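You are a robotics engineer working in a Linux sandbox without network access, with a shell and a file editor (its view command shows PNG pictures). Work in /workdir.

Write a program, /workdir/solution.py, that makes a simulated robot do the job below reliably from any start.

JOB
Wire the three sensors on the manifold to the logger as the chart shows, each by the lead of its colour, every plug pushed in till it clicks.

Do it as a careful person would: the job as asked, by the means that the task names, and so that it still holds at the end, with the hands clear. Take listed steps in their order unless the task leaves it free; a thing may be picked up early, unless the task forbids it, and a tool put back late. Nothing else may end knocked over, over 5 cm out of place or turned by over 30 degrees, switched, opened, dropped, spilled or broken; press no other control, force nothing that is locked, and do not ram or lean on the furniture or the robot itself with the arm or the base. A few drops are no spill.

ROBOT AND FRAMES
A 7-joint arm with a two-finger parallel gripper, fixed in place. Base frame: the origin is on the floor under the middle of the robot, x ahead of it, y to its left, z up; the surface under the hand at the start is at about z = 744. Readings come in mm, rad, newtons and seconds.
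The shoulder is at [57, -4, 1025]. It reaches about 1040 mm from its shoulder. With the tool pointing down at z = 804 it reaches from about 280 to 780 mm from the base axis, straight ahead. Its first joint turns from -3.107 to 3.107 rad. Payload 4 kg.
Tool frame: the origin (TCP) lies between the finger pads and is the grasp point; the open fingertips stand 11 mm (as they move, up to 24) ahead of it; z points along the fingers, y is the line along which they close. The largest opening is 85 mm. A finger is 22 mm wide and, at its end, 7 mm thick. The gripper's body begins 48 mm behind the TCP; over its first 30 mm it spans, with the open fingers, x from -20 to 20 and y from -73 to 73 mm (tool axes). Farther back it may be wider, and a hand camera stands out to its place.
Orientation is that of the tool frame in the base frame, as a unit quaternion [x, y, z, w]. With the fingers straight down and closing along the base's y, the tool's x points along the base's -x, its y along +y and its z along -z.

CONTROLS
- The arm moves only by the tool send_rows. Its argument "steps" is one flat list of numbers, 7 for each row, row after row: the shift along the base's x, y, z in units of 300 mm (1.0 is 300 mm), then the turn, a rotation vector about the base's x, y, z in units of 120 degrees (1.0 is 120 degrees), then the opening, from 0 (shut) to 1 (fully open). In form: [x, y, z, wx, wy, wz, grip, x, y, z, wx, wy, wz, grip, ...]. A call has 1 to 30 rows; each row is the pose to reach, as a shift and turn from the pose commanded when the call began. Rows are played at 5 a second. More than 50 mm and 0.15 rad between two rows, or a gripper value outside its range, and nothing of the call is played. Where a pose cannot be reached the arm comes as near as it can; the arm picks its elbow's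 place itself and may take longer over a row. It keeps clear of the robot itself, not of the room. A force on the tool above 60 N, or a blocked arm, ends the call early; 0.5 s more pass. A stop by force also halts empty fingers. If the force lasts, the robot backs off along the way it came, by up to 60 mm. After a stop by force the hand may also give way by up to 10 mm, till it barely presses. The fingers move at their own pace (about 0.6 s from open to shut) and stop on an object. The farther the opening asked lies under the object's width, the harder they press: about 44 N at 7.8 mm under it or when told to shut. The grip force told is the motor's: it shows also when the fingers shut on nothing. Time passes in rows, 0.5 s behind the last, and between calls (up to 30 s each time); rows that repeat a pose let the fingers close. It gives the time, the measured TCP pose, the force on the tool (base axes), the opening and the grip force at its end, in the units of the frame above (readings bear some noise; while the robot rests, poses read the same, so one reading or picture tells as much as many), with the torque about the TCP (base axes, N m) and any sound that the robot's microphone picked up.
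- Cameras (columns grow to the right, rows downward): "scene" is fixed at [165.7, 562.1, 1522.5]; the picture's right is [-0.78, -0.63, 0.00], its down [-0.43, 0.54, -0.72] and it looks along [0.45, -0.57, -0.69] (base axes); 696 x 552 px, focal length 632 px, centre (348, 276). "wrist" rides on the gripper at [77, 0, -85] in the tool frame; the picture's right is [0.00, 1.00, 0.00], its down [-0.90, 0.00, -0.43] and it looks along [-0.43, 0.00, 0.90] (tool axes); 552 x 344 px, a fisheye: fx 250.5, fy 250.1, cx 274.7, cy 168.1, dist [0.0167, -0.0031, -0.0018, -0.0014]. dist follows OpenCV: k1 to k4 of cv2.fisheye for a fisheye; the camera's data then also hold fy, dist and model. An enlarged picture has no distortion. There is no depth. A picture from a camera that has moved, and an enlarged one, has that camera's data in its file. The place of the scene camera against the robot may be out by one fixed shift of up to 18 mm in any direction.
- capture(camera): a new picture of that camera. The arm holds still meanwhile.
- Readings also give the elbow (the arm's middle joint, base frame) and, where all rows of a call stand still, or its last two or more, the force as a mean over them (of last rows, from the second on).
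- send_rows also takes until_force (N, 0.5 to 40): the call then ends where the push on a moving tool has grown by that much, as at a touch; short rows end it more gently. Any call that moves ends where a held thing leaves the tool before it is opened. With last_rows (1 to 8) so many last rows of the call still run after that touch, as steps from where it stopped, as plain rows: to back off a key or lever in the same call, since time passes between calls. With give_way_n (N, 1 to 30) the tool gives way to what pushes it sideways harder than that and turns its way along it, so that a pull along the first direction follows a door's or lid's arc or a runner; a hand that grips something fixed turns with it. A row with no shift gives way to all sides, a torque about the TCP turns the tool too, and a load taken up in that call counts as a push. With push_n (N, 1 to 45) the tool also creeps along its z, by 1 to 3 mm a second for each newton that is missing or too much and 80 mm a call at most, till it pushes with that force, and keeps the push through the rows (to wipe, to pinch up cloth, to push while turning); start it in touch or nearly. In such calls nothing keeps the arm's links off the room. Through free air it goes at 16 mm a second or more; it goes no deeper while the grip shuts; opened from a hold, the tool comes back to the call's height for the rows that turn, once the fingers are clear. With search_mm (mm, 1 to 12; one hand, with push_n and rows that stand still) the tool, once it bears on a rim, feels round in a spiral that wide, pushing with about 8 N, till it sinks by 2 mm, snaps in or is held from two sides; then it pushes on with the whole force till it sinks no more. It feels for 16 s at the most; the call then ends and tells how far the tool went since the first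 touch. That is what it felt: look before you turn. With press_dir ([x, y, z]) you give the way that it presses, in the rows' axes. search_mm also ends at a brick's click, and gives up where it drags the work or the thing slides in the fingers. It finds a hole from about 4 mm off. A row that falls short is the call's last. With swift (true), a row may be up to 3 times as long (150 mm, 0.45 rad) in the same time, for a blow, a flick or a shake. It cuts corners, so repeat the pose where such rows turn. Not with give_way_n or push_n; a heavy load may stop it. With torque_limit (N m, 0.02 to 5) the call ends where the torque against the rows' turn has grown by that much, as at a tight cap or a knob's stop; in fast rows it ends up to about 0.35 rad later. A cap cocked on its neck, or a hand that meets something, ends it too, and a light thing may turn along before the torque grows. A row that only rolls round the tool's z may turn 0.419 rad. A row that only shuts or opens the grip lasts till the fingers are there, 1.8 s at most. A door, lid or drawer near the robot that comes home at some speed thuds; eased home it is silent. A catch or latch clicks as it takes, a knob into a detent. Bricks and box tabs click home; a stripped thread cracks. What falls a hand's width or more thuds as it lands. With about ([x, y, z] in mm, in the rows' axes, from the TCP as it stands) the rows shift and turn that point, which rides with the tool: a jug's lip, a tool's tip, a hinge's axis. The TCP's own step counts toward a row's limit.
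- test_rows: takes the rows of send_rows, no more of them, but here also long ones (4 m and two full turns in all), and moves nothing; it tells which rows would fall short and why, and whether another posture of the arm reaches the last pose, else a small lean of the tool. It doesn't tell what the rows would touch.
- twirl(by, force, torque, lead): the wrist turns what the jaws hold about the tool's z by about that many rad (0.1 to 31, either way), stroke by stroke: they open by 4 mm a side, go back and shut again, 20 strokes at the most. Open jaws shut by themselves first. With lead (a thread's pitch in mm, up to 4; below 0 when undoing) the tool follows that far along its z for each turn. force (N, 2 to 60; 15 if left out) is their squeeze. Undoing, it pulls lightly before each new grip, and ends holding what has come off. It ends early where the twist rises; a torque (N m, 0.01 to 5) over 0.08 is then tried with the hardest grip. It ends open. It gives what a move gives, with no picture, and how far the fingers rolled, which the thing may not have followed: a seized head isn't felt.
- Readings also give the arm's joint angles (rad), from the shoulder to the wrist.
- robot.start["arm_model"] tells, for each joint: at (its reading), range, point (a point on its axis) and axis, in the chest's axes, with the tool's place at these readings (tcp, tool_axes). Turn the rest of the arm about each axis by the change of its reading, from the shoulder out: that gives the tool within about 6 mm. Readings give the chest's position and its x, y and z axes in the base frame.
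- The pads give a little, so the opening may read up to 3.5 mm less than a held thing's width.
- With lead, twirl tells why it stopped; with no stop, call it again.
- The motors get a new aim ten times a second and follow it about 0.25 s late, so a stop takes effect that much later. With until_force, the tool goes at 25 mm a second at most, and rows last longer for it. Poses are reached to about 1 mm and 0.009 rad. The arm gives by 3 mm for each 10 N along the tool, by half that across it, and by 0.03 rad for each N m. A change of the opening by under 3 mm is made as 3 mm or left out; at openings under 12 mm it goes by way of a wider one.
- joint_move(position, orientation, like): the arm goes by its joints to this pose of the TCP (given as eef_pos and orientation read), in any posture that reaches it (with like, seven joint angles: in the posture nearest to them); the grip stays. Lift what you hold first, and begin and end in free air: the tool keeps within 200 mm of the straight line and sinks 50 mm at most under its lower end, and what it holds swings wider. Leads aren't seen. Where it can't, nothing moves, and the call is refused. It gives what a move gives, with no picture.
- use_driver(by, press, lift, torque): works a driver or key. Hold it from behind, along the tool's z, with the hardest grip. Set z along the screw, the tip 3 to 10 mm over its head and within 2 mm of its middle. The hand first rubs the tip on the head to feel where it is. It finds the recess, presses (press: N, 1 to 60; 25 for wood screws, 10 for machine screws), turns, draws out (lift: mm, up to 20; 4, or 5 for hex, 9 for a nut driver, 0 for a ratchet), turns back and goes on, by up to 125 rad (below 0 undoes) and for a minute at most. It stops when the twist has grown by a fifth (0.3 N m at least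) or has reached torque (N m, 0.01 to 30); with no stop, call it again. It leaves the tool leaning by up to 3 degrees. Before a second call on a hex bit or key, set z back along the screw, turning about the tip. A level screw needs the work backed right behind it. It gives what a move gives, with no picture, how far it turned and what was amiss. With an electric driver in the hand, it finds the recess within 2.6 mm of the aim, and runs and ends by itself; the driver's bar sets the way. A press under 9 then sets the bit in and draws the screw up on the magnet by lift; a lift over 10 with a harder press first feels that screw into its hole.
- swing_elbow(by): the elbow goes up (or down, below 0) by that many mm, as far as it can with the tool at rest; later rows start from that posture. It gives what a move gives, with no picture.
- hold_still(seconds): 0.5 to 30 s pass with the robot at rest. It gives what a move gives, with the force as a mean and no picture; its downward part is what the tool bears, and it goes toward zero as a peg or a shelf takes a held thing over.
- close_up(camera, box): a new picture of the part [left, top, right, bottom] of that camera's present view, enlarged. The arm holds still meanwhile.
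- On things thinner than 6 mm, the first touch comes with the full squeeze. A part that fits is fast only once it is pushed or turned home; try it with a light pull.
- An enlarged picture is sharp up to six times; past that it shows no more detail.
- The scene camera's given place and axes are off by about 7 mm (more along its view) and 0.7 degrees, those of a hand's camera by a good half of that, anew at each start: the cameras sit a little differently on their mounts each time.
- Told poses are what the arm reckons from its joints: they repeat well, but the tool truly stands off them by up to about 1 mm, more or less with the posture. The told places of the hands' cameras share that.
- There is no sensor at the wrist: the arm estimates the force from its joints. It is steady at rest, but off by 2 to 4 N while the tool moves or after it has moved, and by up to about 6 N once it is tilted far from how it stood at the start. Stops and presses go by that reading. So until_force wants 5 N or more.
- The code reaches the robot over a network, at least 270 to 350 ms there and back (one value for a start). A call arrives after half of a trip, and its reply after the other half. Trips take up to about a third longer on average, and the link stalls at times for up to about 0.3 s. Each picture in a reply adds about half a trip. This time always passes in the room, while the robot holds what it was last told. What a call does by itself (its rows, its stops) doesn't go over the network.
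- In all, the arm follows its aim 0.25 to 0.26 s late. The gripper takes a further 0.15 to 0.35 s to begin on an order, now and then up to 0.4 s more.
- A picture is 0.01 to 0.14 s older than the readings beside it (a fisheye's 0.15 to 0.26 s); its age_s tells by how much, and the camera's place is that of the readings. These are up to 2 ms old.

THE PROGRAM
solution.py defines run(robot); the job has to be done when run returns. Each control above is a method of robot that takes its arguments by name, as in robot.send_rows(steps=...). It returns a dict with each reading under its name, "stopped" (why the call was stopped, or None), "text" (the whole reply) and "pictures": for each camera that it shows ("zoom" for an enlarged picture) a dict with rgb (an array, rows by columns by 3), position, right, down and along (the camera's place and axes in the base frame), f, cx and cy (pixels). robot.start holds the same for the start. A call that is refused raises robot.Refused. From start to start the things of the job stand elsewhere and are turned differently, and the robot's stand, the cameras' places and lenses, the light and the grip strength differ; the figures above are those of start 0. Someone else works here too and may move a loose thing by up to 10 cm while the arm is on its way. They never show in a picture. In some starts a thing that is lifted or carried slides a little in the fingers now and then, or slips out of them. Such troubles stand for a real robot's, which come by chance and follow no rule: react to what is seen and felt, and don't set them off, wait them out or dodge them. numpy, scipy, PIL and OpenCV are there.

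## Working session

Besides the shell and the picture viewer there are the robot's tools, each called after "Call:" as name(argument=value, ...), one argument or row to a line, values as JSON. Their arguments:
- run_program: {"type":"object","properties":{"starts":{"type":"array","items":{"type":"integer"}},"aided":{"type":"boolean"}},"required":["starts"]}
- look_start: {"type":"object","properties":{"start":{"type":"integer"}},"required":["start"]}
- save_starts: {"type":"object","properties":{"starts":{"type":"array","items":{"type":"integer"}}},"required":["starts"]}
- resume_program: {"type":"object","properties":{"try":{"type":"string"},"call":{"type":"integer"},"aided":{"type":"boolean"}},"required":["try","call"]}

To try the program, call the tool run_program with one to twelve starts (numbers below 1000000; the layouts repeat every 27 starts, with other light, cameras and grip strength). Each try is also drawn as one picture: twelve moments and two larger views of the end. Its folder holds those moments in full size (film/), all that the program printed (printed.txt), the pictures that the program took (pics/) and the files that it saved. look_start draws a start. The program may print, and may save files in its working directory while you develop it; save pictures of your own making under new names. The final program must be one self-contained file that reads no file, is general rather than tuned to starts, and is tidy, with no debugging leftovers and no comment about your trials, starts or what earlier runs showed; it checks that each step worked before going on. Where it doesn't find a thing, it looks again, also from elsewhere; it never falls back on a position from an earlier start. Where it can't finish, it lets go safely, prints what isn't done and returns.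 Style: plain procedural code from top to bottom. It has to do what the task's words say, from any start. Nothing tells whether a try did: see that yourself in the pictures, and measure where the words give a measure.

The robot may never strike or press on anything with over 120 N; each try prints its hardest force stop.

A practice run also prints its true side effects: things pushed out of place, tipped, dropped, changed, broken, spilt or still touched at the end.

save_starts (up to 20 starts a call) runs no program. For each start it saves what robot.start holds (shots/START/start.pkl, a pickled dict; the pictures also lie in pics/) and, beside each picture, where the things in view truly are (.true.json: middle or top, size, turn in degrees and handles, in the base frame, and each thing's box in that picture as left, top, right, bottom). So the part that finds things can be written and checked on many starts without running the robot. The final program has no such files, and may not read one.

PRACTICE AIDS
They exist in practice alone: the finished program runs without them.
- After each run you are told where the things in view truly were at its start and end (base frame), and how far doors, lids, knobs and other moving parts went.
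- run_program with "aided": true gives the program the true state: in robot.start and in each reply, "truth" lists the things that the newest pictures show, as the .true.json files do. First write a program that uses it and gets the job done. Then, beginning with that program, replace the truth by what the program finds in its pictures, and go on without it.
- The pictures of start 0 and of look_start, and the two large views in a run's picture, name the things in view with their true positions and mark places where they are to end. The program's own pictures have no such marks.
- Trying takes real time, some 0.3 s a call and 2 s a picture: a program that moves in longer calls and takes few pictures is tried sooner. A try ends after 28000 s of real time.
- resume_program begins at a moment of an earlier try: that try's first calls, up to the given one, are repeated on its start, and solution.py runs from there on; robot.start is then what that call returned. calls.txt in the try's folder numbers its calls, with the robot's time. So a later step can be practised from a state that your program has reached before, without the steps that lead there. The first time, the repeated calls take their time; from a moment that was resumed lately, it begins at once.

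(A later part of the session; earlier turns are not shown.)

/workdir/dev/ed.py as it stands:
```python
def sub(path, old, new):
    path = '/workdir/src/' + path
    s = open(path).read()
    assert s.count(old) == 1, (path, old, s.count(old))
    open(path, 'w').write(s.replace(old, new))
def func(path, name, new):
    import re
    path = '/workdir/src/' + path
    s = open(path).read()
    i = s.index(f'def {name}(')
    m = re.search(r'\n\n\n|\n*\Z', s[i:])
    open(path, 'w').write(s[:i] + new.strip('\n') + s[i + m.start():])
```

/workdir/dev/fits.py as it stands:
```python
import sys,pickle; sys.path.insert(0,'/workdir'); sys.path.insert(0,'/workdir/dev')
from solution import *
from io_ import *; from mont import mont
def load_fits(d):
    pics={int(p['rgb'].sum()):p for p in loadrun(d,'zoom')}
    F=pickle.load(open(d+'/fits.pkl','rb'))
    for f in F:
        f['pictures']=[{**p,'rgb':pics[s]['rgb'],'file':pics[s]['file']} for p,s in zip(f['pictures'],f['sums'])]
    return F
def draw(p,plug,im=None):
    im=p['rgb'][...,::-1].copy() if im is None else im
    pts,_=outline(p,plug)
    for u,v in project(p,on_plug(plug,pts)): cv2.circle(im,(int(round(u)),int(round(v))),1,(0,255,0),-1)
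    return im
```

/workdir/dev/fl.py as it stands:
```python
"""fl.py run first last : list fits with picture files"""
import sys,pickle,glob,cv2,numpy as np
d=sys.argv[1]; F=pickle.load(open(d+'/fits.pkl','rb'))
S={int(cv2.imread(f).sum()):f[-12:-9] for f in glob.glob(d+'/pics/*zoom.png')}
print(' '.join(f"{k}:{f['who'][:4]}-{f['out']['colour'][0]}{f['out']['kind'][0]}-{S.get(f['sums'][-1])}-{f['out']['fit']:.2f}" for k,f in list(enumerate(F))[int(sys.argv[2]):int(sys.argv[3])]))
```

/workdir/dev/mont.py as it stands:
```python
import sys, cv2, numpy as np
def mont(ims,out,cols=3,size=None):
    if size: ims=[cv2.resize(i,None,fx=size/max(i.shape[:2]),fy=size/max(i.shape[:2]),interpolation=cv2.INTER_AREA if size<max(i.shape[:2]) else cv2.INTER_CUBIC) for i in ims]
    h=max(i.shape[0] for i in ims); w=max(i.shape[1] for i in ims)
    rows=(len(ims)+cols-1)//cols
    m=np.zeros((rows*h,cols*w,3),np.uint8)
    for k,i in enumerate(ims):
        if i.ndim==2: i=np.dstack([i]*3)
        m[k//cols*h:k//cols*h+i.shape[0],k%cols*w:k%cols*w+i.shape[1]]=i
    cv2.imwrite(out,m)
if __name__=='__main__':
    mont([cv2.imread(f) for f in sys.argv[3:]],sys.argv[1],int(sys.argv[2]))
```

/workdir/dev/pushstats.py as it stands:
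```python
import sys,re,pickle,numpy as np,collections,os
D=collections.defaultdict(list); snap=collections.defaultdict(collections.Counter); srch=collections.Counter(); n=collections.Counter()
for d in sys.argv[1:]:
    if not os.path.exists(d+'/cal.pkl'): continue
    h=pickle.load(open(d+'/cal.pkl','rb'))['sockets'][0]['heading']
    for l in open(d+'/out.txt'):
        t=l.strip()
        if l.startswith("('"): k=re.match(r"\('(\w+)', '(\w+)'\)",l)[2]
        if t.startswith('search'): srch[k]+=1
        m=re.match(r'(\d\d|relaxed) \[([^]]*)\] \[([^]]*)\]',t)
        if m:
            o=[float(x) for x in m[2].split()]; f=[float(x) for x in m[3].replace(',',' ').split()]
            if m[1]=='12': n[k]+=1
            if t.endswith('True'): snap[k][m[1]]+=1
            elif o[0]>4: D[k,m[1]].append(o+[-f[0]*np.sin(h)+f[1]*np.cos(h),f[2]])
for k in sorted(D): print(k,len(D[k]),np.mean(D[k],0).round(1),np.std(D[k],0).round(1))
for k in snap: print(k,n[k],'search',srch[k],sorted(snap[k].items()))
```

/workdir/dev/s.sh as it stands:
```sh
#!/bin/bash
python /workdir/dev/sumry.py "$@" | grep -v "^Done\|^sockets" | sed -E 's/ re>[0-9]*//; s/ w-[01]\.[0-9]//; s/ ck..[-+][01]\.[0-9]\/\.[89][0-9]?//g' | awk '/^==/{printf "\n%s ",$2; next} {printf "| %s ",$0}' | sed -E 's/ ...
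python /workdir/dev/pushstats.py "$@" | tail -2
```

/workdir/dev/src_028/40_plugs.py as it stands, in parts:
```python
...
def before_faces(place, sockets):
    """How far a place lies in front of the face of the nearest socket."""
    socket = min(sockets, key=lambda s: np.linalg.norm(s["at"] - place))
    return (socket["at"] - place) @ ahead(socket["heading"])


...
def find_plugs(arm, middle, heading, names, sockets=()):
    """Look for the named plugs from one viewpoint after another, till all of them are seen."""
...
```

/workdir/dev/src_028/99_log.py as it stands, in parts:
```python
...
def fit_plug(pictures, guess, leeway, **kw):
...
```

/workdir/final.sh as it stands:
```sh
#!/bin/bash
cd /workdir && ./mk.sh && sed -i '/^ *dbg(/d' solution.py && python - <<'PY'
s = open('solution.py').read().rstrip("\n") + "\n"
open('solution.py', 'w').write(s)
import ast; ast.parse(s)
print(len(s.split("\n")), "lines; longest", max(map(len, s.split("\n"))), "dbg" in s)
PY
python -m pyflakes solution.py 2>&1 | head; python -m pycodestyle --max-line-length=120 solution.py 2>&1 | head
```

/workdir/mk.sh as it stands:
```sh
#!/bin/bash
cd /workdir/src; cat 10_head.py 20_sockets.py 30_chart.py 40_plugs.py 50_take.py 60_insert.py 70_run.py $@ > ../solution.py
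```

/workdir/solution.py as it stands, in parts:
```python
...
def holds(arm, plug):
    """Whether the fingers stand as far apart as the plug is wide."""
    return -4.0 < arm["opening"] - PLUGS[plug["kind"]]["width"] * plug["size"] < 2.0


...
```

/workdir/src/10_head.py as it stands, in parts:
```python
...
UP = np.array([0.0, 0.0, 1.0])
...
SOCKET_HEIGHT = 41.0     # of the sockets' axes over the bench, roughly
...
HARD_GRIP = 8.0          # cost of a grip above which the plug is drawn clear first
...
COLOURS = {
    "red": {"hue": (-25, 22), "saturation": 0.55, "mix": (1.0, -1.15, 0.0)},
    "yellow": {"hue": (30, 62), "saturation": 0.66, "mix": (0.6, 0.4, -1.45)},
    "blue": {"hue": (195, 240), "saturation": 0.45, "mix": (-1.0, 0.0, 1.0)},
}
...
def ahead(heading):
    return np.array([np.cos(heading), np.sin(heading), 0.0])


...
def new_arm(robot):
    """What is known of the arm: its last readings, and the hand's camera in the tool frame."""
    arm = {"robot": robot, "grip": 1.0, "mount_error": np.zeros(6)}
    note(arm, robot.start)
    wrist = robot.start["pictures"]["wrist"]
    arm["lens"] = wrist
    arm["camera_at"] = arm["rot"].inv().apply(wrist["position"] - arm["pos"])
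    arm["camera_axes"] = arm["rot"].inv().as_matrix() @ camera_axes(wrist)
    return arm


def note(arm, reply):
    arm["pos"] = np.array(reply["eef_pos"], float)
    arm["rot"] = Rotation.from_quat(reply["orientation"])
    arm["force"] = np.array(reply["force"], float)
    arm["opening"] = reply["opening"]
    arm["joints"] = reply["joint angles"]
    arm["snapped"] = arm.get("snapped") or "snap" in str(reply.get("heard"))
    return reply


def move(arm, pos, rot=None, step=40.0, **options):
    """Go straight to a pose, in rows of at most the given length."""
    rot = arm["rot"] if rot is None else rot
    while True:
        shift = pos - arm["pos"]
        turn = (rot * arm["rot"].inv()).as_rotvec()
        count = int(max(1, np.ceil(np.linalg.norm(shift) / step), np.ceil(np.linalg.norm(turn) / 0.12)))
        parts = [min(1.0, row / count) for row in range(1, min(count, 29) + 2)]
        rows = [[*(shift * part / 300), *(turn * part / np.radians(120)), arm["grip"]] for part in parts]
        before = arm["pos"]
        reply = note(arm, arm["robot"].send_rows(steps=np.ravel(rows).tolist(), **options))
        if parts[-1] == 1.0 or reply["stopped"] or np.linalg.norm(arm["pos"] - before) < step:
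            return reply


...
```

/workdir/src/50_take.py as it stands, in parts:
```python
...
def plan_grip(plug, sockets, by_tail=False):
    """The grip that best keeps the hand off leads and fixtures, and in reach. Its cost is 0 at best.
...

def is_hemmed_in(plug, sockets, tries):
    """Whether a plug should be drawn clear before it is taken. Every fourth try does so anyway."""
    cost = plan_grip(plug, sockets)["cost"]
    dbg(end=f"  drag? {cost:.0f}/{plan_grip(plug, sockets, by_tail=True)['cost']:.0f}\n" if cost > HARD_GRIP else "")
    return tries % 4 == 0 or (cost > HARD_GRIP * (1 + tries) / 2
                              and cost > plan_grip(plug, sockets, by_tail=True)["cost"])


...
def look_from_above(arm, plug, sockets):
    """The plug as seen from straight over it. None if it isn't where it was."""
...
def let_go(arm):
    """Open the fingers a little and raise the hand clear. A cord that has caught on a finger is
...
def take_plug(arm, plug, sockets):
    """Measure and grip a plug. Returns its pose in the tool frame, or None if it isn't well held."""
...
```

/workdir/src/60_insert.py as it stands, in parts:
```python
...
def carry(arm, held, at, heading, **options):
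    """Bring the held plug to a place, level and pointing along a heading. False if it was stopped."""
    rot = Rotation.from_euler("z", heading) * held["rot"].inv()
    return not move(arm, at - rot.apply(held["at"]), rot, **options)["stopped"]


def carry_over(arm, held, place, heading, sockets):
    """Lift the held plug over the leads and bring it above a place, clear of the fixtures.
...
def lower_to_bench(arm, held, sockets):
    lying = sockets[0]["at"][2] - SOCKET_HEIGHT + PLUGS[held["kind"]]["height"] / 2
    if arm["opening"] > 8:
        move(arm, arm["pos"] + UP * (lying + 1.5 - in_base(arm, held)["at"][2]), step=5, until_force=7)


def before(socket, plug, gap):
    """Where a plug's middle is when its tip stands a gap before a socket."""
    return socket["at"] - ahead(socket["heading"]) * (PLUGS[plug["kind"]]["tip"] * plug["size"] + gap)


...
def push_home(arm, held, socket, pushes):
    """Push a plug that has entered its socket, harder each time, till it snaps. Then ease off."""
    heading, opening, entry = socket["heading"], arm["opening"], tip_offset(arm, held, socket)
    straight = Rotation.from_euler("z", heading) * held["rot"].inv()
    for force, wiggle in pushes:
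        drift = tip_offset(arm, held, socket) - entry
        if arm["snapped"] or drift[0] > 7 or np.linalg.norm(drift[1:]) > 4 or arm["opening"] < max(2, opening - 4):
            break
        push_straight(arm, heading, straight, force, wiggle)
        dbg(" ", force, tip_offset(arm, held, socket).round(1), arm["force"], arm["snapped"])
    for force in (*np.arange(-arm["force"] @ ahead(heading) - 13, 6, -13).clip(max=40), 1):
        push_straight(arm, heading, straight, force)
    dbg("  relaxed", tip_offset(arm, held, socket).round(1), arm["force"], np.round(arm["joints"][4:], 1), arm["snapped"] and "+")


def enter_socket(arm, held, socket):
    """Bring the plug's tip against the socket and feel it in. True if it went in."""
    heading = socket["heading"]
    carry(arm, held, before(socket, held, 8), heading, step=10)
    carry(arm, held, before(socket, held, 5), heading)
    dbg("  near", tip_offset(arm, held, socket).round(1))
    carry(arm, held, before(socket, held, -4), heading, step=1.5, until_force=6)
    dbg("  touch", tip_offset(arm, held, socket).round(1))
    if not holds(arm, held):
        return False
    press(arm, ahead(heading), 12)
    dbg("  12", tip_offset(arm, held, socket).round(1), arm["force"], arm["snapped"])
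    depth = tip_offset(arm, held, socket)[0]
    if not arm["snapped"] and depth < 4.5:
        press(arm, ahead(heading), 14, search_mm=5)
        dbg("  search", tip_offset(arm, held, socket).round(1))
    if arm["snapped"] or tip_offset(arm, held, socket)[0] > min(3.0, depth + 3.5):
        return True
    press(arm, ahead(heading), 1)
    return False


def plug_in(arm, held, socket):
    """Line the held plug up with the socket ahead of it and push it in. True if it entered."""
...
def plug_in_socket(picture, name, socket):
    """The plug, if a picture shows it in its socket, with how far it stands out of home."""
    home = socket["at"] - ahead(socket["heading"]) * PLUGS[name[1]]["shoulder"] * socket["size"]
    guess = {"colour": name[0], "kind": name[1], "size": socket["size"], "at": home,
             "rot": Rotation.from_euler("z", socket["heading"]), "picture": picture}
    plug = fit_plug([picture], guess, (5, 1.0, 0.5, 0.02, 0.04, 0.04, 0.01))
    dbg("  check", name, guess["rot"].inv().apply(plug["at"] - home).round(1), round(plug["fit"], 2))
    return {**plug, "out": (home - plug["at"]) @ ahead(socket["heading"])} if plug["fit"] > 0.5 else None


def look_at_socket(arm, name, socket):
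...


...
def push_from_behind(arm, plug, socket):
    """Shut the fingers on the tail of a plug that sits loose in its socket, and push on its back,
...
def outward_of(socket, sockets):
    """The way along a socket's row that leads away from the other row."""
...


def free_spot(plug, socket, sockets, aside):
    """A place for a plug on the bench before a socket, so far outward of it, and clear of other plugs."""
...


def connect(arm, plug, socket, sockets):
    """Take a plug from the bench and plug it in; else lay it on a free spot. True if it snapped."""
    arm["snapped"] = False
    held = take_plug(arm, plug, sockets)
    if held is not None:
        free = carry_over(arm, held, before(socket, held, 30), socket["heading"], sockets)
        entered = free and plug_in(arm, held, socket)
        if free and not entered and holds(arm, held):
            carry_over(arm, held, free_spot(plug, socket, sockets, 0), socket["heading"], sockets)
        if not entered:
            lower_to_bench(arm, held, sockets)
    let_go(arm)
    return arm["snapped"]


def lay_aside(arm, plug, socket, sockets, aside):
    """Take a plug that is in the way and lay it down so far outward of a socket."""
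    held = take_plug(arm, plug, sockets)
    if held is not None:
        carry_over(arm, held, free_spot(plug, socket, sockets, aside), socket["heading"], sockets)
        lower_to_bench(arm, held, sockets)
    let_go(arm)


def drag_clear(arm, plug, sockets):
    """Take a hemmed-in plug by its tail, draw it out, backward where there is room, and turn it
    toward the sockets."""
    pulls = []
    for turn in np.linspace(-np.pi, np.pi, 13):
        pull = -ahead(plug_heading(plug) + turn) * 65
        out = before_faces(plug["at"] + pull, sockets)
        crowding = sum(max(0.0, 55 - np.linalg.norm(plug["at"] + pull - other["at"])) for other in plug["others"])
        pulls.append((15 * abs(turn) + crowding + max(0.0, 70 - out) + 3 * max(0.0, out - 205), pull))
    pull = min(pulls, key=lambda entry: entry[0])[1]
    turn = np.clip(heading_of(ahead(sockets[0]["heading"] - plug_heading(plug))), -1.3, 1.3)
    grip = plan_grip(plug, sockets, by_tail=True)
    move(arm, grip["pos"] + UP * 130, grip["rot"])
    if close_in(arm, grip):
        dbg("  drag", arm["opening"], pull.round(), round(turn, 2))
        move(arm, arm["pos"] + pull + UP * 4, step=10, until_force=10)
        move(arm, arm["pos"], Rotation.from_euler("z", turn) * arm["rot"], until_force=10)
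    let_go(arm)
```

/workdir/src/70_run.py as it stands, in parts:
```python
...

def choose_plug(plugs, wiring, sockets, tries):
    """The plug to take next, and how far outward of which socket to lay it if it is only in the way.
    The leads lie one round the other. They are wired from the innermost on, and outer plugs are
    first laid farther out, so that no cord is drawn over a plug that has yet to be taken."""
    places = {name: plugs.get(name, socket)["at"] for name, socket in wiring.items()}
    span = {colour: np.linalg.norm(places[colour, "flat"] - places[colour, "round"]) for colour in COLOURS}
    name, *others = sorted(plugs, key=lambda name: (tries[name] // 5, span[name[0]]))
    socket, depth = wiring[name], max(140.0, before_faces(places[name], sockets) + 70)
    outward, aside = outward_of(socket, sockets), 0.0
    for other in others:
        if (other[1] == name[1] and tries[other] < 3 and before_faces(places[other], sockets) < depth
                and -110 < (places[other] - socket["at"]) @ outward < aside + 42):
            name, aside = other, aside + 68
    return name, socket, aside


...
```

View /workdir/dev/m0.png

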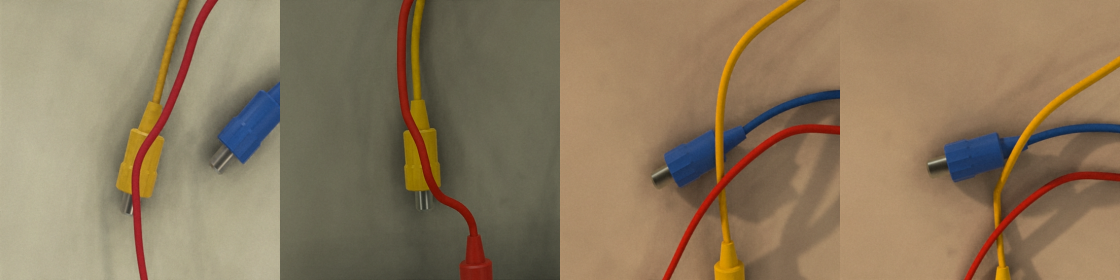

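```bash
cd /workdir && python - <<'EOF'
import sys; sys.path.insert(0,'dev')
from ed import *
func('50_take.py', 'is_hemmed_in', '''
def is_hemmed_in(plug, sockets, past):
    """Whether a plug should be drawn clear before it is taken, given what was done with it so far."""
    if past[-2:] == ["failed", "failed"]:
        return True
    cost = plan_grip(plug, sockets)["cost"]
    dbg(end=f"  drag? {cost:.0f}/{plan_grip(plug, sockets, by_tail=True)['cost']:.0f}\\n" if cost > HARD_GRIP else "")
    return (cost > HARD_GRIP * (1 + past.count("dragged")) ** 2
            and cost > plan_grip(plug, sockets, by_tail=True)["cost"])
''')
sub('60_insert.py','pull + UP * 4, step=10, until_force=10)','pull + UP * 4, step=10, until_force=8)')
sub('60_insert.py','Rotation.from_euler("z", turn) * arm["rot"], until_force=10)','Rotation.from_euler("z", turn) * arm["rot"], until_force=8)')
func('60_insert.py', 'lay_aside', '''
def lay_aside(arm, plug, socket, sockets, aside):
    """Take a plug that is in the way and lay it down so far outward of a socket. True if it got there."""
    held, arrived = take_plug(arm, plug, sockets), False
    if held is not None:
        arrived = carry_over(arm, held, free_spot(plug, socket, sockets, aside), socket["heading"], sockets)
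        lower_to_bench(arm, held, sockets)
    let_go(arm)
    return arrived
''')
func('70_run.py', 'choose_plug', '''
def choose_plug(plugs, wiring, sockets, past):
    """The plug to take next, and how far outward of which socket to lay it if it is only in the way.
    The leads lie one round the other. They are wired from the innermost on, and outer plugs are
    first laid farther out, so that no cord is drawn over a plug that has yet to be taken."""
    places = {name: plugs.get(name, socket)["at"] for name, socket in wiring.items()}
    span = {colour: np.linalg.norm(places[colour, "flat"] - places[colour, "round"]) for colour in COLOURS}
    name, *others = sorted(plugs, key=lambda name: (len(past[name]) // 5, span[name[0]]))
    socket, depth = wiring[name], max(140.0, before_faces(places[name], sockets) + 70)
    outward, aside = outward_of(socket, sockets), 0
    for other in others:
        if (other[1] == name[1] and len(past[other]) < 3 and before_faces(places[other], sockets) < depth
                and -110 < (places[other] - socket["at"]) @ outward < aside + 42):
            name, aside = other, aside + 68
    return name, socket, aside
''')
func('70_run.py', 'wire_up', '''
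def work_on(arm, plug, socket, sockets, aside, past):
    """Do the next step with a plug that lies on the bench, and tell what came of it."""
    plug = look_from_above(arm, plug, sockets)
    if plug is None:
        return "failed"
    if is_hemmed_in(plug, sockets, past):
        drag_clear(arm, plug, sockets)
        return "dragged"
    if aside:
        dbg("  drag aside")
        return "laid aside" if lay_aside(arm, plug, socket, sockets, aside) else "failed"
    socket["size"] = plug["size"]
    socket["filled"] = connect(arm, plug, socket, sockets)
    if not socket["filled"] and (loose := look_at_socket(arm, (plug["colour"], plug["kind"]), socket)):
        socket["filled"] = push_from_behind(arm, loose, socket)
    return "plugged in" if socket["filled"] else "failed"


def wire_up(arm, wiring, sockets):
    """Plug in the loose plugs one by one, looking at the bench anew for each step."""
    heading = sockets[0]["heading"]
    middle = np.mean([socket["at"] for socket in sockets], 0) - ahead(heading) * 125 - UP * SOCKET_HEIGHT
    past = {name: [] for name in wiring}
    while names := [name for name, socket in wiring.items() if not socket["filled"] and len(past[name]) < 10]:
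        plugs = find_plugs(arm, middle, heading, names, sockets)
        if not plugs:
            return
        name, socket, aside = choose_plug(plugs, wiring, sockets, past)
        dbg(name, plugs[name]["at"].round(), aside, past[name])
        plug = {**plugs[name], "others": [plugs[other] for other in plugs if other != name]}
        past[name].append(work_on(arm, plug, socket, sockets, aside, past[name]))
''')
EOF
python dev/fl.py runs/028_start301 0 60 | tr ' ' '\n' | grep "plug-yr\|meas-yr" | tr '\n' ' '; grep -n "missing" runs/028_start301/out.txt runs/026_start108/out.txt | head; ls runs/028_start301/pics/*png | head -16 | xargs -n1 basename | tr '\n' ' '
```

```text
12:meas-yr-208-1.00 13:meas-yr-210-0.92 22:plug-yr-243-0.34 23:meas-yr-263-0.31 24:plug-yr-265-0.73 33:plug-yr-364-0.86 runs/028_start301/out.txt:1:  missing [('red', 'round')]
runs/028_start301/out.txt:2:  missing [('red', 'round')]
runs/028_start301/out.txt:3:  missing [('red', 'round')]
runs/028_start301/out.txt:4:  missing [('red', 'round')]
runs/028_start301/out.txt:89:  missing [('yellow', 'round')]
runs/028_start301/out.txt:90:  missing [('yellow', 'round')]
runs/028_start301/out.txt:91:  missing [('yellow', 'round')]
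runs/026_start108/out.txt:1:  missing [('red', 'flat')]
000_scene.png 000_wrist.png 005_zoom.png 006_zoom.png 008_zoom.png 010_zoom.png 011_zoom.png 012_zoom.png 015_zoom.png 016_zoom.png 017_zoom.png 020_zoom.png 021_zoom.png 022_zoom.png 024_zoom.png 025_zoom.png 
```

```bash
cd /workdir && ./mk.sh && python dev/show.py 2>&1 | tail -1; sed -n 1,30p dev/show.py | head -5; python - <<'EOF'
import sys; sys.path.insert(0,'dev')
from mont import mont
import cv2
R=lambda s,k: cv2.imread(f'runs/{s}/pics/{k}_zoom.png')
mont([R('028_start301',k) for k in ('243','265','008','012')],'dev/m0.png',4,300)
EOF
```

```text
ValueError: max() iterable argument is empty
import sys; sys.path.insert(0,'/workdir/dev')
from fits import *
ims=[]
for arg in sys.argv[1:]:
    d,c,k=arg.split(':')
```

View /workdir/dev/m0.png

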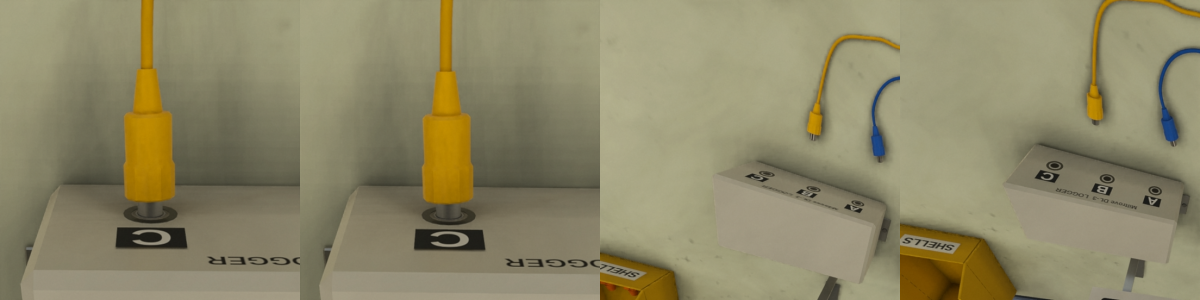

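```bash
cd /workdir && python - <<'EOF'
import sys; sys.path.insert(0,'dev')
from ed import *
sub('60_insert.py','''    plug = fit_plug([picture], guess, (5, 1.0, 0.5, 0.02, 0.04, 0.04, 0.01))
''','''    fits = [fit_plug([picture], {**guess, "at": home - ahead(socket["heading"]) * out},
                     (5, 1.0, 0.5, 0.02, 0.04, 0.04, 0.01)) for out in (0, 4, 8)]
    plug = max(fits, key=lambda fit: fit["fit"])
''')
EOF
sed -i 's/(19|25)>/(17|19|22|25|28)>/' dev/s.sh; ./mk.sh 99_log.py
```

```text
(no output)
```

Call:
run_program(
  starts=[315,316,317,305,301,304,318,342],
)

```text
start 315: the program ran to its end; ended at 639 s after 336 calls; force stops 0; side effects: none; picture: runs/041_start315/film.png
truly, at the start (base frame, mm): red calibration lead middle [463.0, 79.0, 757.0]; red sensor plug middle [621.0, 346.0, 759.0], turned -96.0 degrees; red logger plug middle [506.0, -181.0, 756.0], turned -102.0 degrees; yellow calibration lead middle [357.0, 69.0, 751.0]; yellow sensor plug middle [444.0, 280.0, 759.0], turned -82.0 degrees; yellow logger plug middle [483.0, -108.0, 756.0], turned -82.0 degrees; blue calibration lead middle [367.0, -33.0, 750.0]; blue sensor plug middle [474.0, 45.0, 759.0], turned -108.0 degrees; blue logger plug middle [402.0, -163.0, 756.0], turned -113.0 degrees
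truly, at the end (base frame, mm): red calibration lead middle [484.0, 70.0, 759.0]; red sensor plug middle [638.0, 330.0, 789.0], turned -100.0 degrees; red logger plug middle [554.0, -134.0, 789.0], turned -101.0 degrees; yellow calibration lead middle [488.0, 27.0, 764.0]; yellow sensor plug middle [617.0, 220.0, 789.0], turned -100.0 degrees; yellow logger plug middle [541.0, -204.0, 789.0], turned -100.0 degrees; blue calibration lead middle [503.0, 48.0, 766.0]; blue sensor plug middle [597.0, 111.0, 789.0], turned -101.0 degrees; blue logger plug middle [566.0, -64.0, 788.0], turned -100.0 degrees
Done: all six plugs sit home as the chart shows.

start 316: the program ran to its end; ended at 507 s after 282 calls; force stops 0; side effects: none; picture: runs/041_start316/film.png
truly, at the start (base frame, mm): red calibration lead middle [371.0, 312.0, 752.0]; red sensor plug middle [423.0, 633.0, 761.0], turned -64.0 degrees; red logger plug middle [555.0, 66.0, 759.0], turned -73.0 degrees; yellow calibration lead middle [405.0, 270.0, 752.0]; yellow sensor plug middle [478.0, 464.0, 761.0], turned -83.0 degrees; yellow logger plug middle [530.0, 152.0, 759.0], turned -45.0 degrees; blue calibration lead middle [454.0, 303.0, 753.0]; blue sensor plug middle [519.0, 355.0, 761.0], turned -132.0 degrees; blue logger plug middle [545.0, 206.0, 759.0], turned -98.0 degrees
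truly, at the end (base frame, mm): red calibration lead middle [433.0, 303.0, 759.0]; red sensor plug middle [510.0, 584.0, 791.0], turned -75.0 degrees; red logger plug middle [627.0, 128.0, 791.0], turned -75.0 degrees; yellow calibration lead middle [507.0, 247.0, 763.0]; yellow sensor plug middle [538.0, 477.0, 791.0], turned -75.0 degrees; yellow logger plug middle [645.0, 58.0, 791.0], turned -75.0 degrees; blue calibration lead middle [507.0, 262.0, 774.0]; blue sensor plug middle [566.0, 370.0, 791.0], turned -76.0 degrees; blue logger plug middle [610.0, 198.0, 791.0], turned -75.0 degrees
Done: all six plugs sit home as the chart shows.

start 317: the program ran to its end; ended at 492 s after 268 calls; force stops 0; side effects: none; picture: runs/041_start317/film.png
truly, at the start (base frame, mm): red calibration lead middle [368.0, 350.0, 746.0]; red sensor plug middle [444.0, 647.0, 753.0], turned -79.0 degrees; red logger plug middle [554.0, 71.0, 751.0], turned -101.0 degrees; yellow calibration lead middle [305.0, 339.0, 745.0]; yellow sensor plug middle [367.0, 527.0, 754.0], turned -58.0 degrees; yellow logger plug middle [486.0, 231.0, 751.0], turned -70.0 degrees; blue calibration lead middle [430.0, 193.0, 745.0]; blue sensor plug middle [454.0, 305.0, 753.0], turned -55.0 degrees; blue logger plug middle [554.0, 142.0, 751.0], turned -64.0 degrees
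truly, at the end (base frame, mm): red calibration lead middle [385.0, 375.0, 756.0]; red sensor plug middle [455.0, 661.0, 784.0], turned -76.0 degrees; red logger plug middle [570.0, 202.0, 785.0], turned -76.0 degrees; yellow calibration lead middle [452.0, 323.0, 755.0]; yellow sensor plug middle [483.0, 552.0, 784.0], turned -76.0 degrees; yellow logger plug middle [588.0, 131.0, 784.0], turned -76.0 degrees; blue calibration lead middle [450.0, 348.0, 769.0]; blue sensor plug middle [510.0, 442.0, 784.0], turned -76.0 degrees; blue logger plug middle [552.0, 274.0, 785.0], turned -76.0 degrees
Done: all six plugs sit home as the chart shows.

start 305: the program ran to its end; ended at 486 s after 266 calls; force stops 0; side effects: none; picture: runs/041_start305/film.png
truly, at the start (base frame, mm): red calibration lead middle [431.0, 257.0, 746.0]; red sensor plug middle [587.0, 486.0, 756.0], turned -140.0 degrees; red logger plug middle [452.0, -113.0, 753.0], turned -149.0 degrees; yellow calibration lead middle [461.0, 154.0, 746.0]; yellow sensor plug middle [558.0, 389.0, 756.0], turned -77.0 degrees; yellow logger plug middle [568.0, -35.0, 753.0], turned -75.0 degrees; blue calibration lead middle [505.0, 121.0, 747.0]; blue sensor plug middle [516.0, 228.0, 756.0], turned -75.0 degrees; blue logger plug middle [612.0, 112.0, 753.0], turned -20.0 degrees
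truly, at the end (base frame, mm): red calibration lead middle [463.0, 218.0, 754.0]; red sensor plug middle [615.0, 490.0, 786.0], turned -90.0 degrees; red logger plug middle [614.0, 17.0, 786.0], turned -90.0 degrees; yellow calibration lead middle [515.0, 159.0, 757.0]; yellow sensor plug middle [614.0, 377.0, 786.0], turned -90.0 degrees; yellow logger plug middle [613.0, -55.0, 786.0], turned -90.0 degrees; blue calibration lead middle [531.0, 182.0, 764.0]; blue sensor plug middle [614.0, 265.0, 786.0], turned -90.0 degrees; blue logger plug middle [614.0, 90.0, 786.0], turned -90.0 degrees
Done: all six plugs sit home as the chart shows.

start 301: the program ran to its end; ended at 535 s after 272 calls; force stops 0; side effects: none; picture: runs/041_start301/film.png
truly, at the start (base frame, mm): red calibration lead middle [302.0, 321.0, 732.0]; red sensor plug middle [436.0, 566.0, 745.0], turned -106.0 degrees; red logger plug middle [396.0, 7.0, 742.0], turned -113.0 degrees; yellow calibration lead middle [365.0, 273.0, 736.0]; yellow sensor plug middle [383.0, 472.0, 745.0], turned -109.0 degrees; yellow logger plug middle [534.0, 108.0, 742.0], turned -79.0 degrees; blue calibration lead middle [411.0, 257.0, 737.0]; blue sensor plug middle [459.0, 353.0, 745.0], turned -95.0 degrees; blue logger plug middle [512.0, 201.0, 742.0], turned -55.0 degrees
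truly, at the end (base frame, mm): red calibration lead middle [392.0, 326.0, 744.0]; red sensor plug middle [492.0, 603.0, 776.0], turned -77.0 degrees; red logger plug middle [602.0, 144.0, 774.0], turned -77.0 degrees; yellow calibration lead middle [482.0, 254.0, 745.0]; yellow sensor plug middle [518.0, 494.0, 776.0], turned -77.0 degrees; yellow logger plug middle [618.0, 75.0, 773.0], turned -76.0 degrees; blue calibration lead middle [484.0, 281.0, 758.0]; blue sensor plug middle [543.0, 384.0, 776.0], turned -77.0 degrees; blue logger plug middle [587.0, 212.0, 774.0], turned -77.0 degrees
Done: all six plugs sit home as the chart shows.

start 304: the program ran to its end; ended at 513 s after 251 calls; force stops 0; side effects: none; picture: runs/041_start304/film.png
truly, at the start (base frame, mm): red calibration lead middle [377.0, 87.0, 654.0]; red sensor plug middle [418.0, 371.0, 755.0], turned -54.0 degrees; red logger plug middle [476.0, -199.0, 752.0], turned -139.0 degrees; yellow calibration lead middle [499.0, 184.0, 748.0]; yellow sensor plug middle [641.0, 355.0, 754.0], turned -98.0 degrees; yellow logger plug middle [547.0, -16.0, 752.0], turned -111.0 degrees; blue calibration lead middle [543.0, 184.0, 746.0]; blue sensor plug middle [619.0, 219.0, 754.0], turned -143.0 degrees; blue logger plug middle [609.0, 68.0, 752.0], turned -115.0 degrees
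truly, at the end (base frame, mm): red calibration lead middle [513.0, 184.0, 752.0]; red sensor plug middle [648.0, 447.0, 783.0], turned -86.0 degrees; red logger plug middle [680.0, -20.0, 784.0], turned -86.0 degrees; yellow calibration lead middle [588.0, 114.0, 756.0]; yellow sensor plug middle [656.0, 339.0, 783.0], turned -86.0 degrees; yellow logger plug middle [685.0, -91.0, 784.0], turned -86.0 degrees; blue calibration lead middle [588.0, 133.0, 767.0]; blue sensor plug middle [663.0, 232.0, 783.0], turned -86.0 degrees; blue logger plug middle [675.0, 51.0, 784.0], turned -86.0 degrees
Done: all six plugs sit home as the chart shows.

start 318: the program ran to its end; ended at 512 s after 271 calls; force stops 0; side effects: none; picture: runs/041_start318/film.png
truly, at the start (base frame, mm): red calibration lead middle [435.0, 290.0, 740.0]; red sensor plug middle [556.0, 588.0, 748.0], turned -73.0 degrees; red logger plug middle [578.0, -23.0, 745.0], turned -114.0 degrees; yellow calibration lead middle [452.0, 272.0, 740.0]; yellow sensor plug middle [473.0, 486.0, 748.0], turned -81.0 degrees; yellow logger plug middle [589.0, 148.0, 745.0], turned -39.0 degrees; blue calibration lead middle [458.0, 342.0, 741.0]; blue sensor plug middle [567.0, 438.0, 748.0], turned -70.0 degrees; blue logger plug middle [511.0, 238.0, 745.0], turned -94.0 degrees
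truly, at the end (base frame, mm): red calibration lead middle [459.0, 319.0, 747.0]; red sensor plug middle [589.0, 577.0, 778.0], turned -90.0 degrees; red logger plug middle [594.0, 105.0, 777.0], turned -90.0 degrees; yellow calibration lead middle [502.0, 249.0, 749.0]; yellow sensor plug middle [590.0, 465.0, 778.0], turned -90.0 degrees; yellow logger plug middle [595.0, 35.0, 777.0], turned -90.0 degrees; blue calibration lead middle [511.0, 269.0, 758.0]; blue sensor plug middle [590.0, 353.0, 778.0], turned -89.0 degrees; blue logger plug middle [594.0, 176.0, 777.0], turned -90.0 degrees
Done: all six plugs sit home as the chart shows.

start 342: the program ran to its end; ended at 666 s after 352 calls; force stops 0; side effects: none; picture: runs/041_start342/film.png
truly, at the start (base frame, mm): red calibration lead middle [463.0, 79.0, 757.0]; red sensor plug middle [621.0, 346.0, 759.0], turned -96.0 degrees; red logger plug middle [506.0, -181.0, 756.0], turned -102.0 degrees; yellow calibration lead middle [357.0, 69.0, 751.0]; yellow sensor plug middle [444.0, 280.0, 759.0], turned -82.0 degrees; yellow logger plug middle [483.0, -108.0, 756.0], turned -82.0 degrees; blue calibration lead middle [367.0, -33.0, 750.0]; blue sensor plug middle [474.0, 44.0, 759.0], turned -108.0 degrees; blue logger plug middle [402.0, -163.0, 756.0], turned -113.0 degrees
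truly, at the end (base frame, mm): red calibration lead middle [481.0, 79.0, 759.0]; red sensor plug middle [638.0, 330.0, 789.0], turned -100.0 degrees; red logger plug middle [554.0, -134.0, 789.0], turned -101.0 degrees; yellow calibration lead middle [489.0, 24.0, 760.0]; yellow sensor plug middle [617.0, 220.0, 789.0], turned -100.0 degrees; yellow logger plug middle [541.0, -204.0, 789.0], turned -101.0 degrees; blue calibration lead middle [504.0, 39.0, 767.0]; blue sensor plug middle [597.0, 110.0, 789.0], turned -101.0 degrees; blue logger plug middle [567.0, -64.0, 789.0], turned -100.0 degrees
Done: all six plugs sit home as the chart shows.
```

```bash
cd /workdir && dev/s.sh runs/041_*
```

```text
runs/041_start301 |  missrr missrr missrr missrr ....!363.6 the held thing left the to ..
runs/041_start304 ......
runs/041_start305 .| br: drag? 15/5 [c5 cov0 t-0.2 gap5] drag 2.8 [-61. -24. -0.] -0.9 ...| rf: [c3 cov0 t0.2 gap14] <held [ 3.9 -0.3 0.1] [ 0.2 1.1 -0.3] 1.063 0.82> 12>7 17>8 22>9 25>13* .
runs/041_start315 | bf: drag? 64/1 drag 2.8 [-62. 20. -0.] 0.13 .| br: drag? 8/7 [c7 cov133 t0.0 gap121] drag 2.8 [ 8. 65. -0.] 1.3 | rr: drag? 64/6 [c6 cov0 t0.0 gap58] drag 2.4 [-60. -25. -0.] -0.58 .| rr: drag aside | yr: [c4 cov27 t0.0 gap63] slid [ 2.4 -0. -1.7] [ -0. -14.9 0.4] 0.62 ckyr+1.1/.14 ....
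runs/041_start316 .| yr: drag aside ..| rr: drag aside ..| rr: [c3 cov21 t0.0 gap14] 12>5 17>6 22>11* ckyr+2.0/.93 
runs/041_start317 .| yr: drag aside .....
runs/041_start318 .| yr: drag? 13/6 [c6 cov0 t-0.2 gap7] drag 2.8 [-41. -50. -0.] -0.88 ...| rf: room 2.7 0.44 12>7 17>8 22>9 25>14* .
runs/041_start342 | bf: drag? 63/1 drag 2.8 [-62. 20. -0.] 0.13 .| br: [c8 cov91 t0.0 gap117] !174.9 the held thing left the to ckbr+0.8/.15 | br: drag? 85/2 [c2 cov0 t0.0 gap124] drag 7.3 [ 6. 65. -0.] 1.3 | rr: drag aside | yr: drag aside [c7 cov100 t0.0 gap47] ..| rr: drag aside ...
flat 24 search 5 [('17', 2), ('22', 9), ('25', 12), ('28', 1)]
round 24 search 16 [('17', 6), ('22', 8), ('25', 10)]
```

```bash
cd /workdir && python - <<'EOF'
import sys; sys.path.insert(0,'dev')
from ed import *
sub('60_insert.py','''    heading = socket["heading"]
    carry(arm, held, before(socket, held, 8), heading, step=10)''','''    heading, arm["snapped"] = socket["heading"], False
    carry(arm, held, before(socket, held, 8), heading, step=10)''')
func('60_insert.py','connect','''
def connect(arm, plug, socket, sockets):
    """Take a plug from the bench and plug it in; else lay it on a free spot. True if it snapped."""
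    held, entered = take_plug(arm, plug, sockets), False
    if held is not None:
        arrived = carry_over(arm, held, before(socket, held, 30), socket["heading"], sockets)
        entered = arrived and plug_in(arm, held, socket)
        if arrived and not entered and holds(arm, held):
            carry_over(arm, held, free_spot(plug, socket, sockets, 0), socket["heading"], sockets)
        if not entered:
            lower_to_bench(arm, held, sockets)
    let_go(arm)
    return entered and arm["snapped"]
''')
sub('10_head.py','''"grip": 1.0, "mount_error"''','''"grip": 1.0, "snapped": False, "mount_error"''')
sub('10_head.py','''arm.get("snapped") or''','''arm["snapped"] or''')
EOF
grep -n -B3 -A6 "held thing left" runs/041_start301/log.txt | sed -E "s/sw .*el [0-9]+//; s/send_rows //; s/q \[[^]]*\]//" | cut -c1-170; grep -ho "heard: [a-z ,]*" runs/0[1-4]*/log.txt | sort | uniq -c; ./final.sh 2>&1 | head -1; sed -n '/^# -* taking a plug/,$p' solution.py | awk '/^def /{name=$0; getline; if ($0 !~ /"""/) print name}' | tr '\n' ' '; sed -n '1,/^# -* taking a plug/p' solution.py | awk '/^def /{name=$0; getline; if ($0 !~ /"""/) print name}' | tr '\n' ' '
```

```text
115-353.5 {'push_n': 22.0} [606.9, 73.8, 800.3] F [-21.8, -4.3, 5.2] op 17.7   []
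116-360.1 {'push_n': 25.0} [616.8, 75.6, 807.9] F [-23.9, -4.7, 10.8] op 0.0   ['heard: snap']
117-362.2 {'push_n': 11.344028917733166} [616.8, 75.6, 807.9] F [-10.9, -2.4, 2.2] op 0.0   []
118:363.6 {'push_n': 1.0} [617.0, 75.1, 808.2] F [1.9, -0.9, 0.2] op 0.0   ['stopped in row 3: the held thing left the tool; the commanded pose is now the measured one']
119-365.0 {} [616.8, 75.4, 808.1] F [1.6, -0.9, 0.4] op 16.0   []
120-371.6 {'until_force': 9} [617.4, 75.7, 944.3] F [1.1, 0.9, 1.8] op 16.0   []
121-374.4 {} [414.6, 284.3, 1111.6] F [0.8, -0.4, 0.3] op 16.0   []
122-379.4 {} [455.5, 575.0, 962.9] F [0.8, -0.1, 0.3] op 16.0   []
123-382.6 {} [425.7, 569.3, 853.1] F [0.7, -0.1, 1.0] op 16.0   []
124-384.6 {} [425.7, 568.9, 801.2] F [1.4, -0.4, 1.9] op 46.1   []
    440 heard: snap
1249 lines; longest 118 False
def box(middle, heading, half_sizes): def gap_to(points, boxes): def in_tool(arm, plug): def in_base(arm, held): def lower_to_bench(arm, held, sockets): def look_at_socket(arm, name, socket): def run(robot): def unit(vector): def ahead(heading): def left(heading): def heading_of(vector): def project(picture, points): def camera_axes(picture): def onto_plane(picture, pixels, point, normal=UP): def pixels_per_mm(picture, point): def sample(image, pixels, outside=0): def plane_grid(middle, across, down, half_width, half_height, step): def grey(picture): def colour_masks(picture): def note(arm, reply): def set_opening(arm, opening): def face_grid(middle, heading, half_width, half_height, step): def find_sockets(picture, kind, place, heading, reach, turns=(0,)): def part_points(sections): def plug_heading(plug): def silhouette(picture, plug, parts): 
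```

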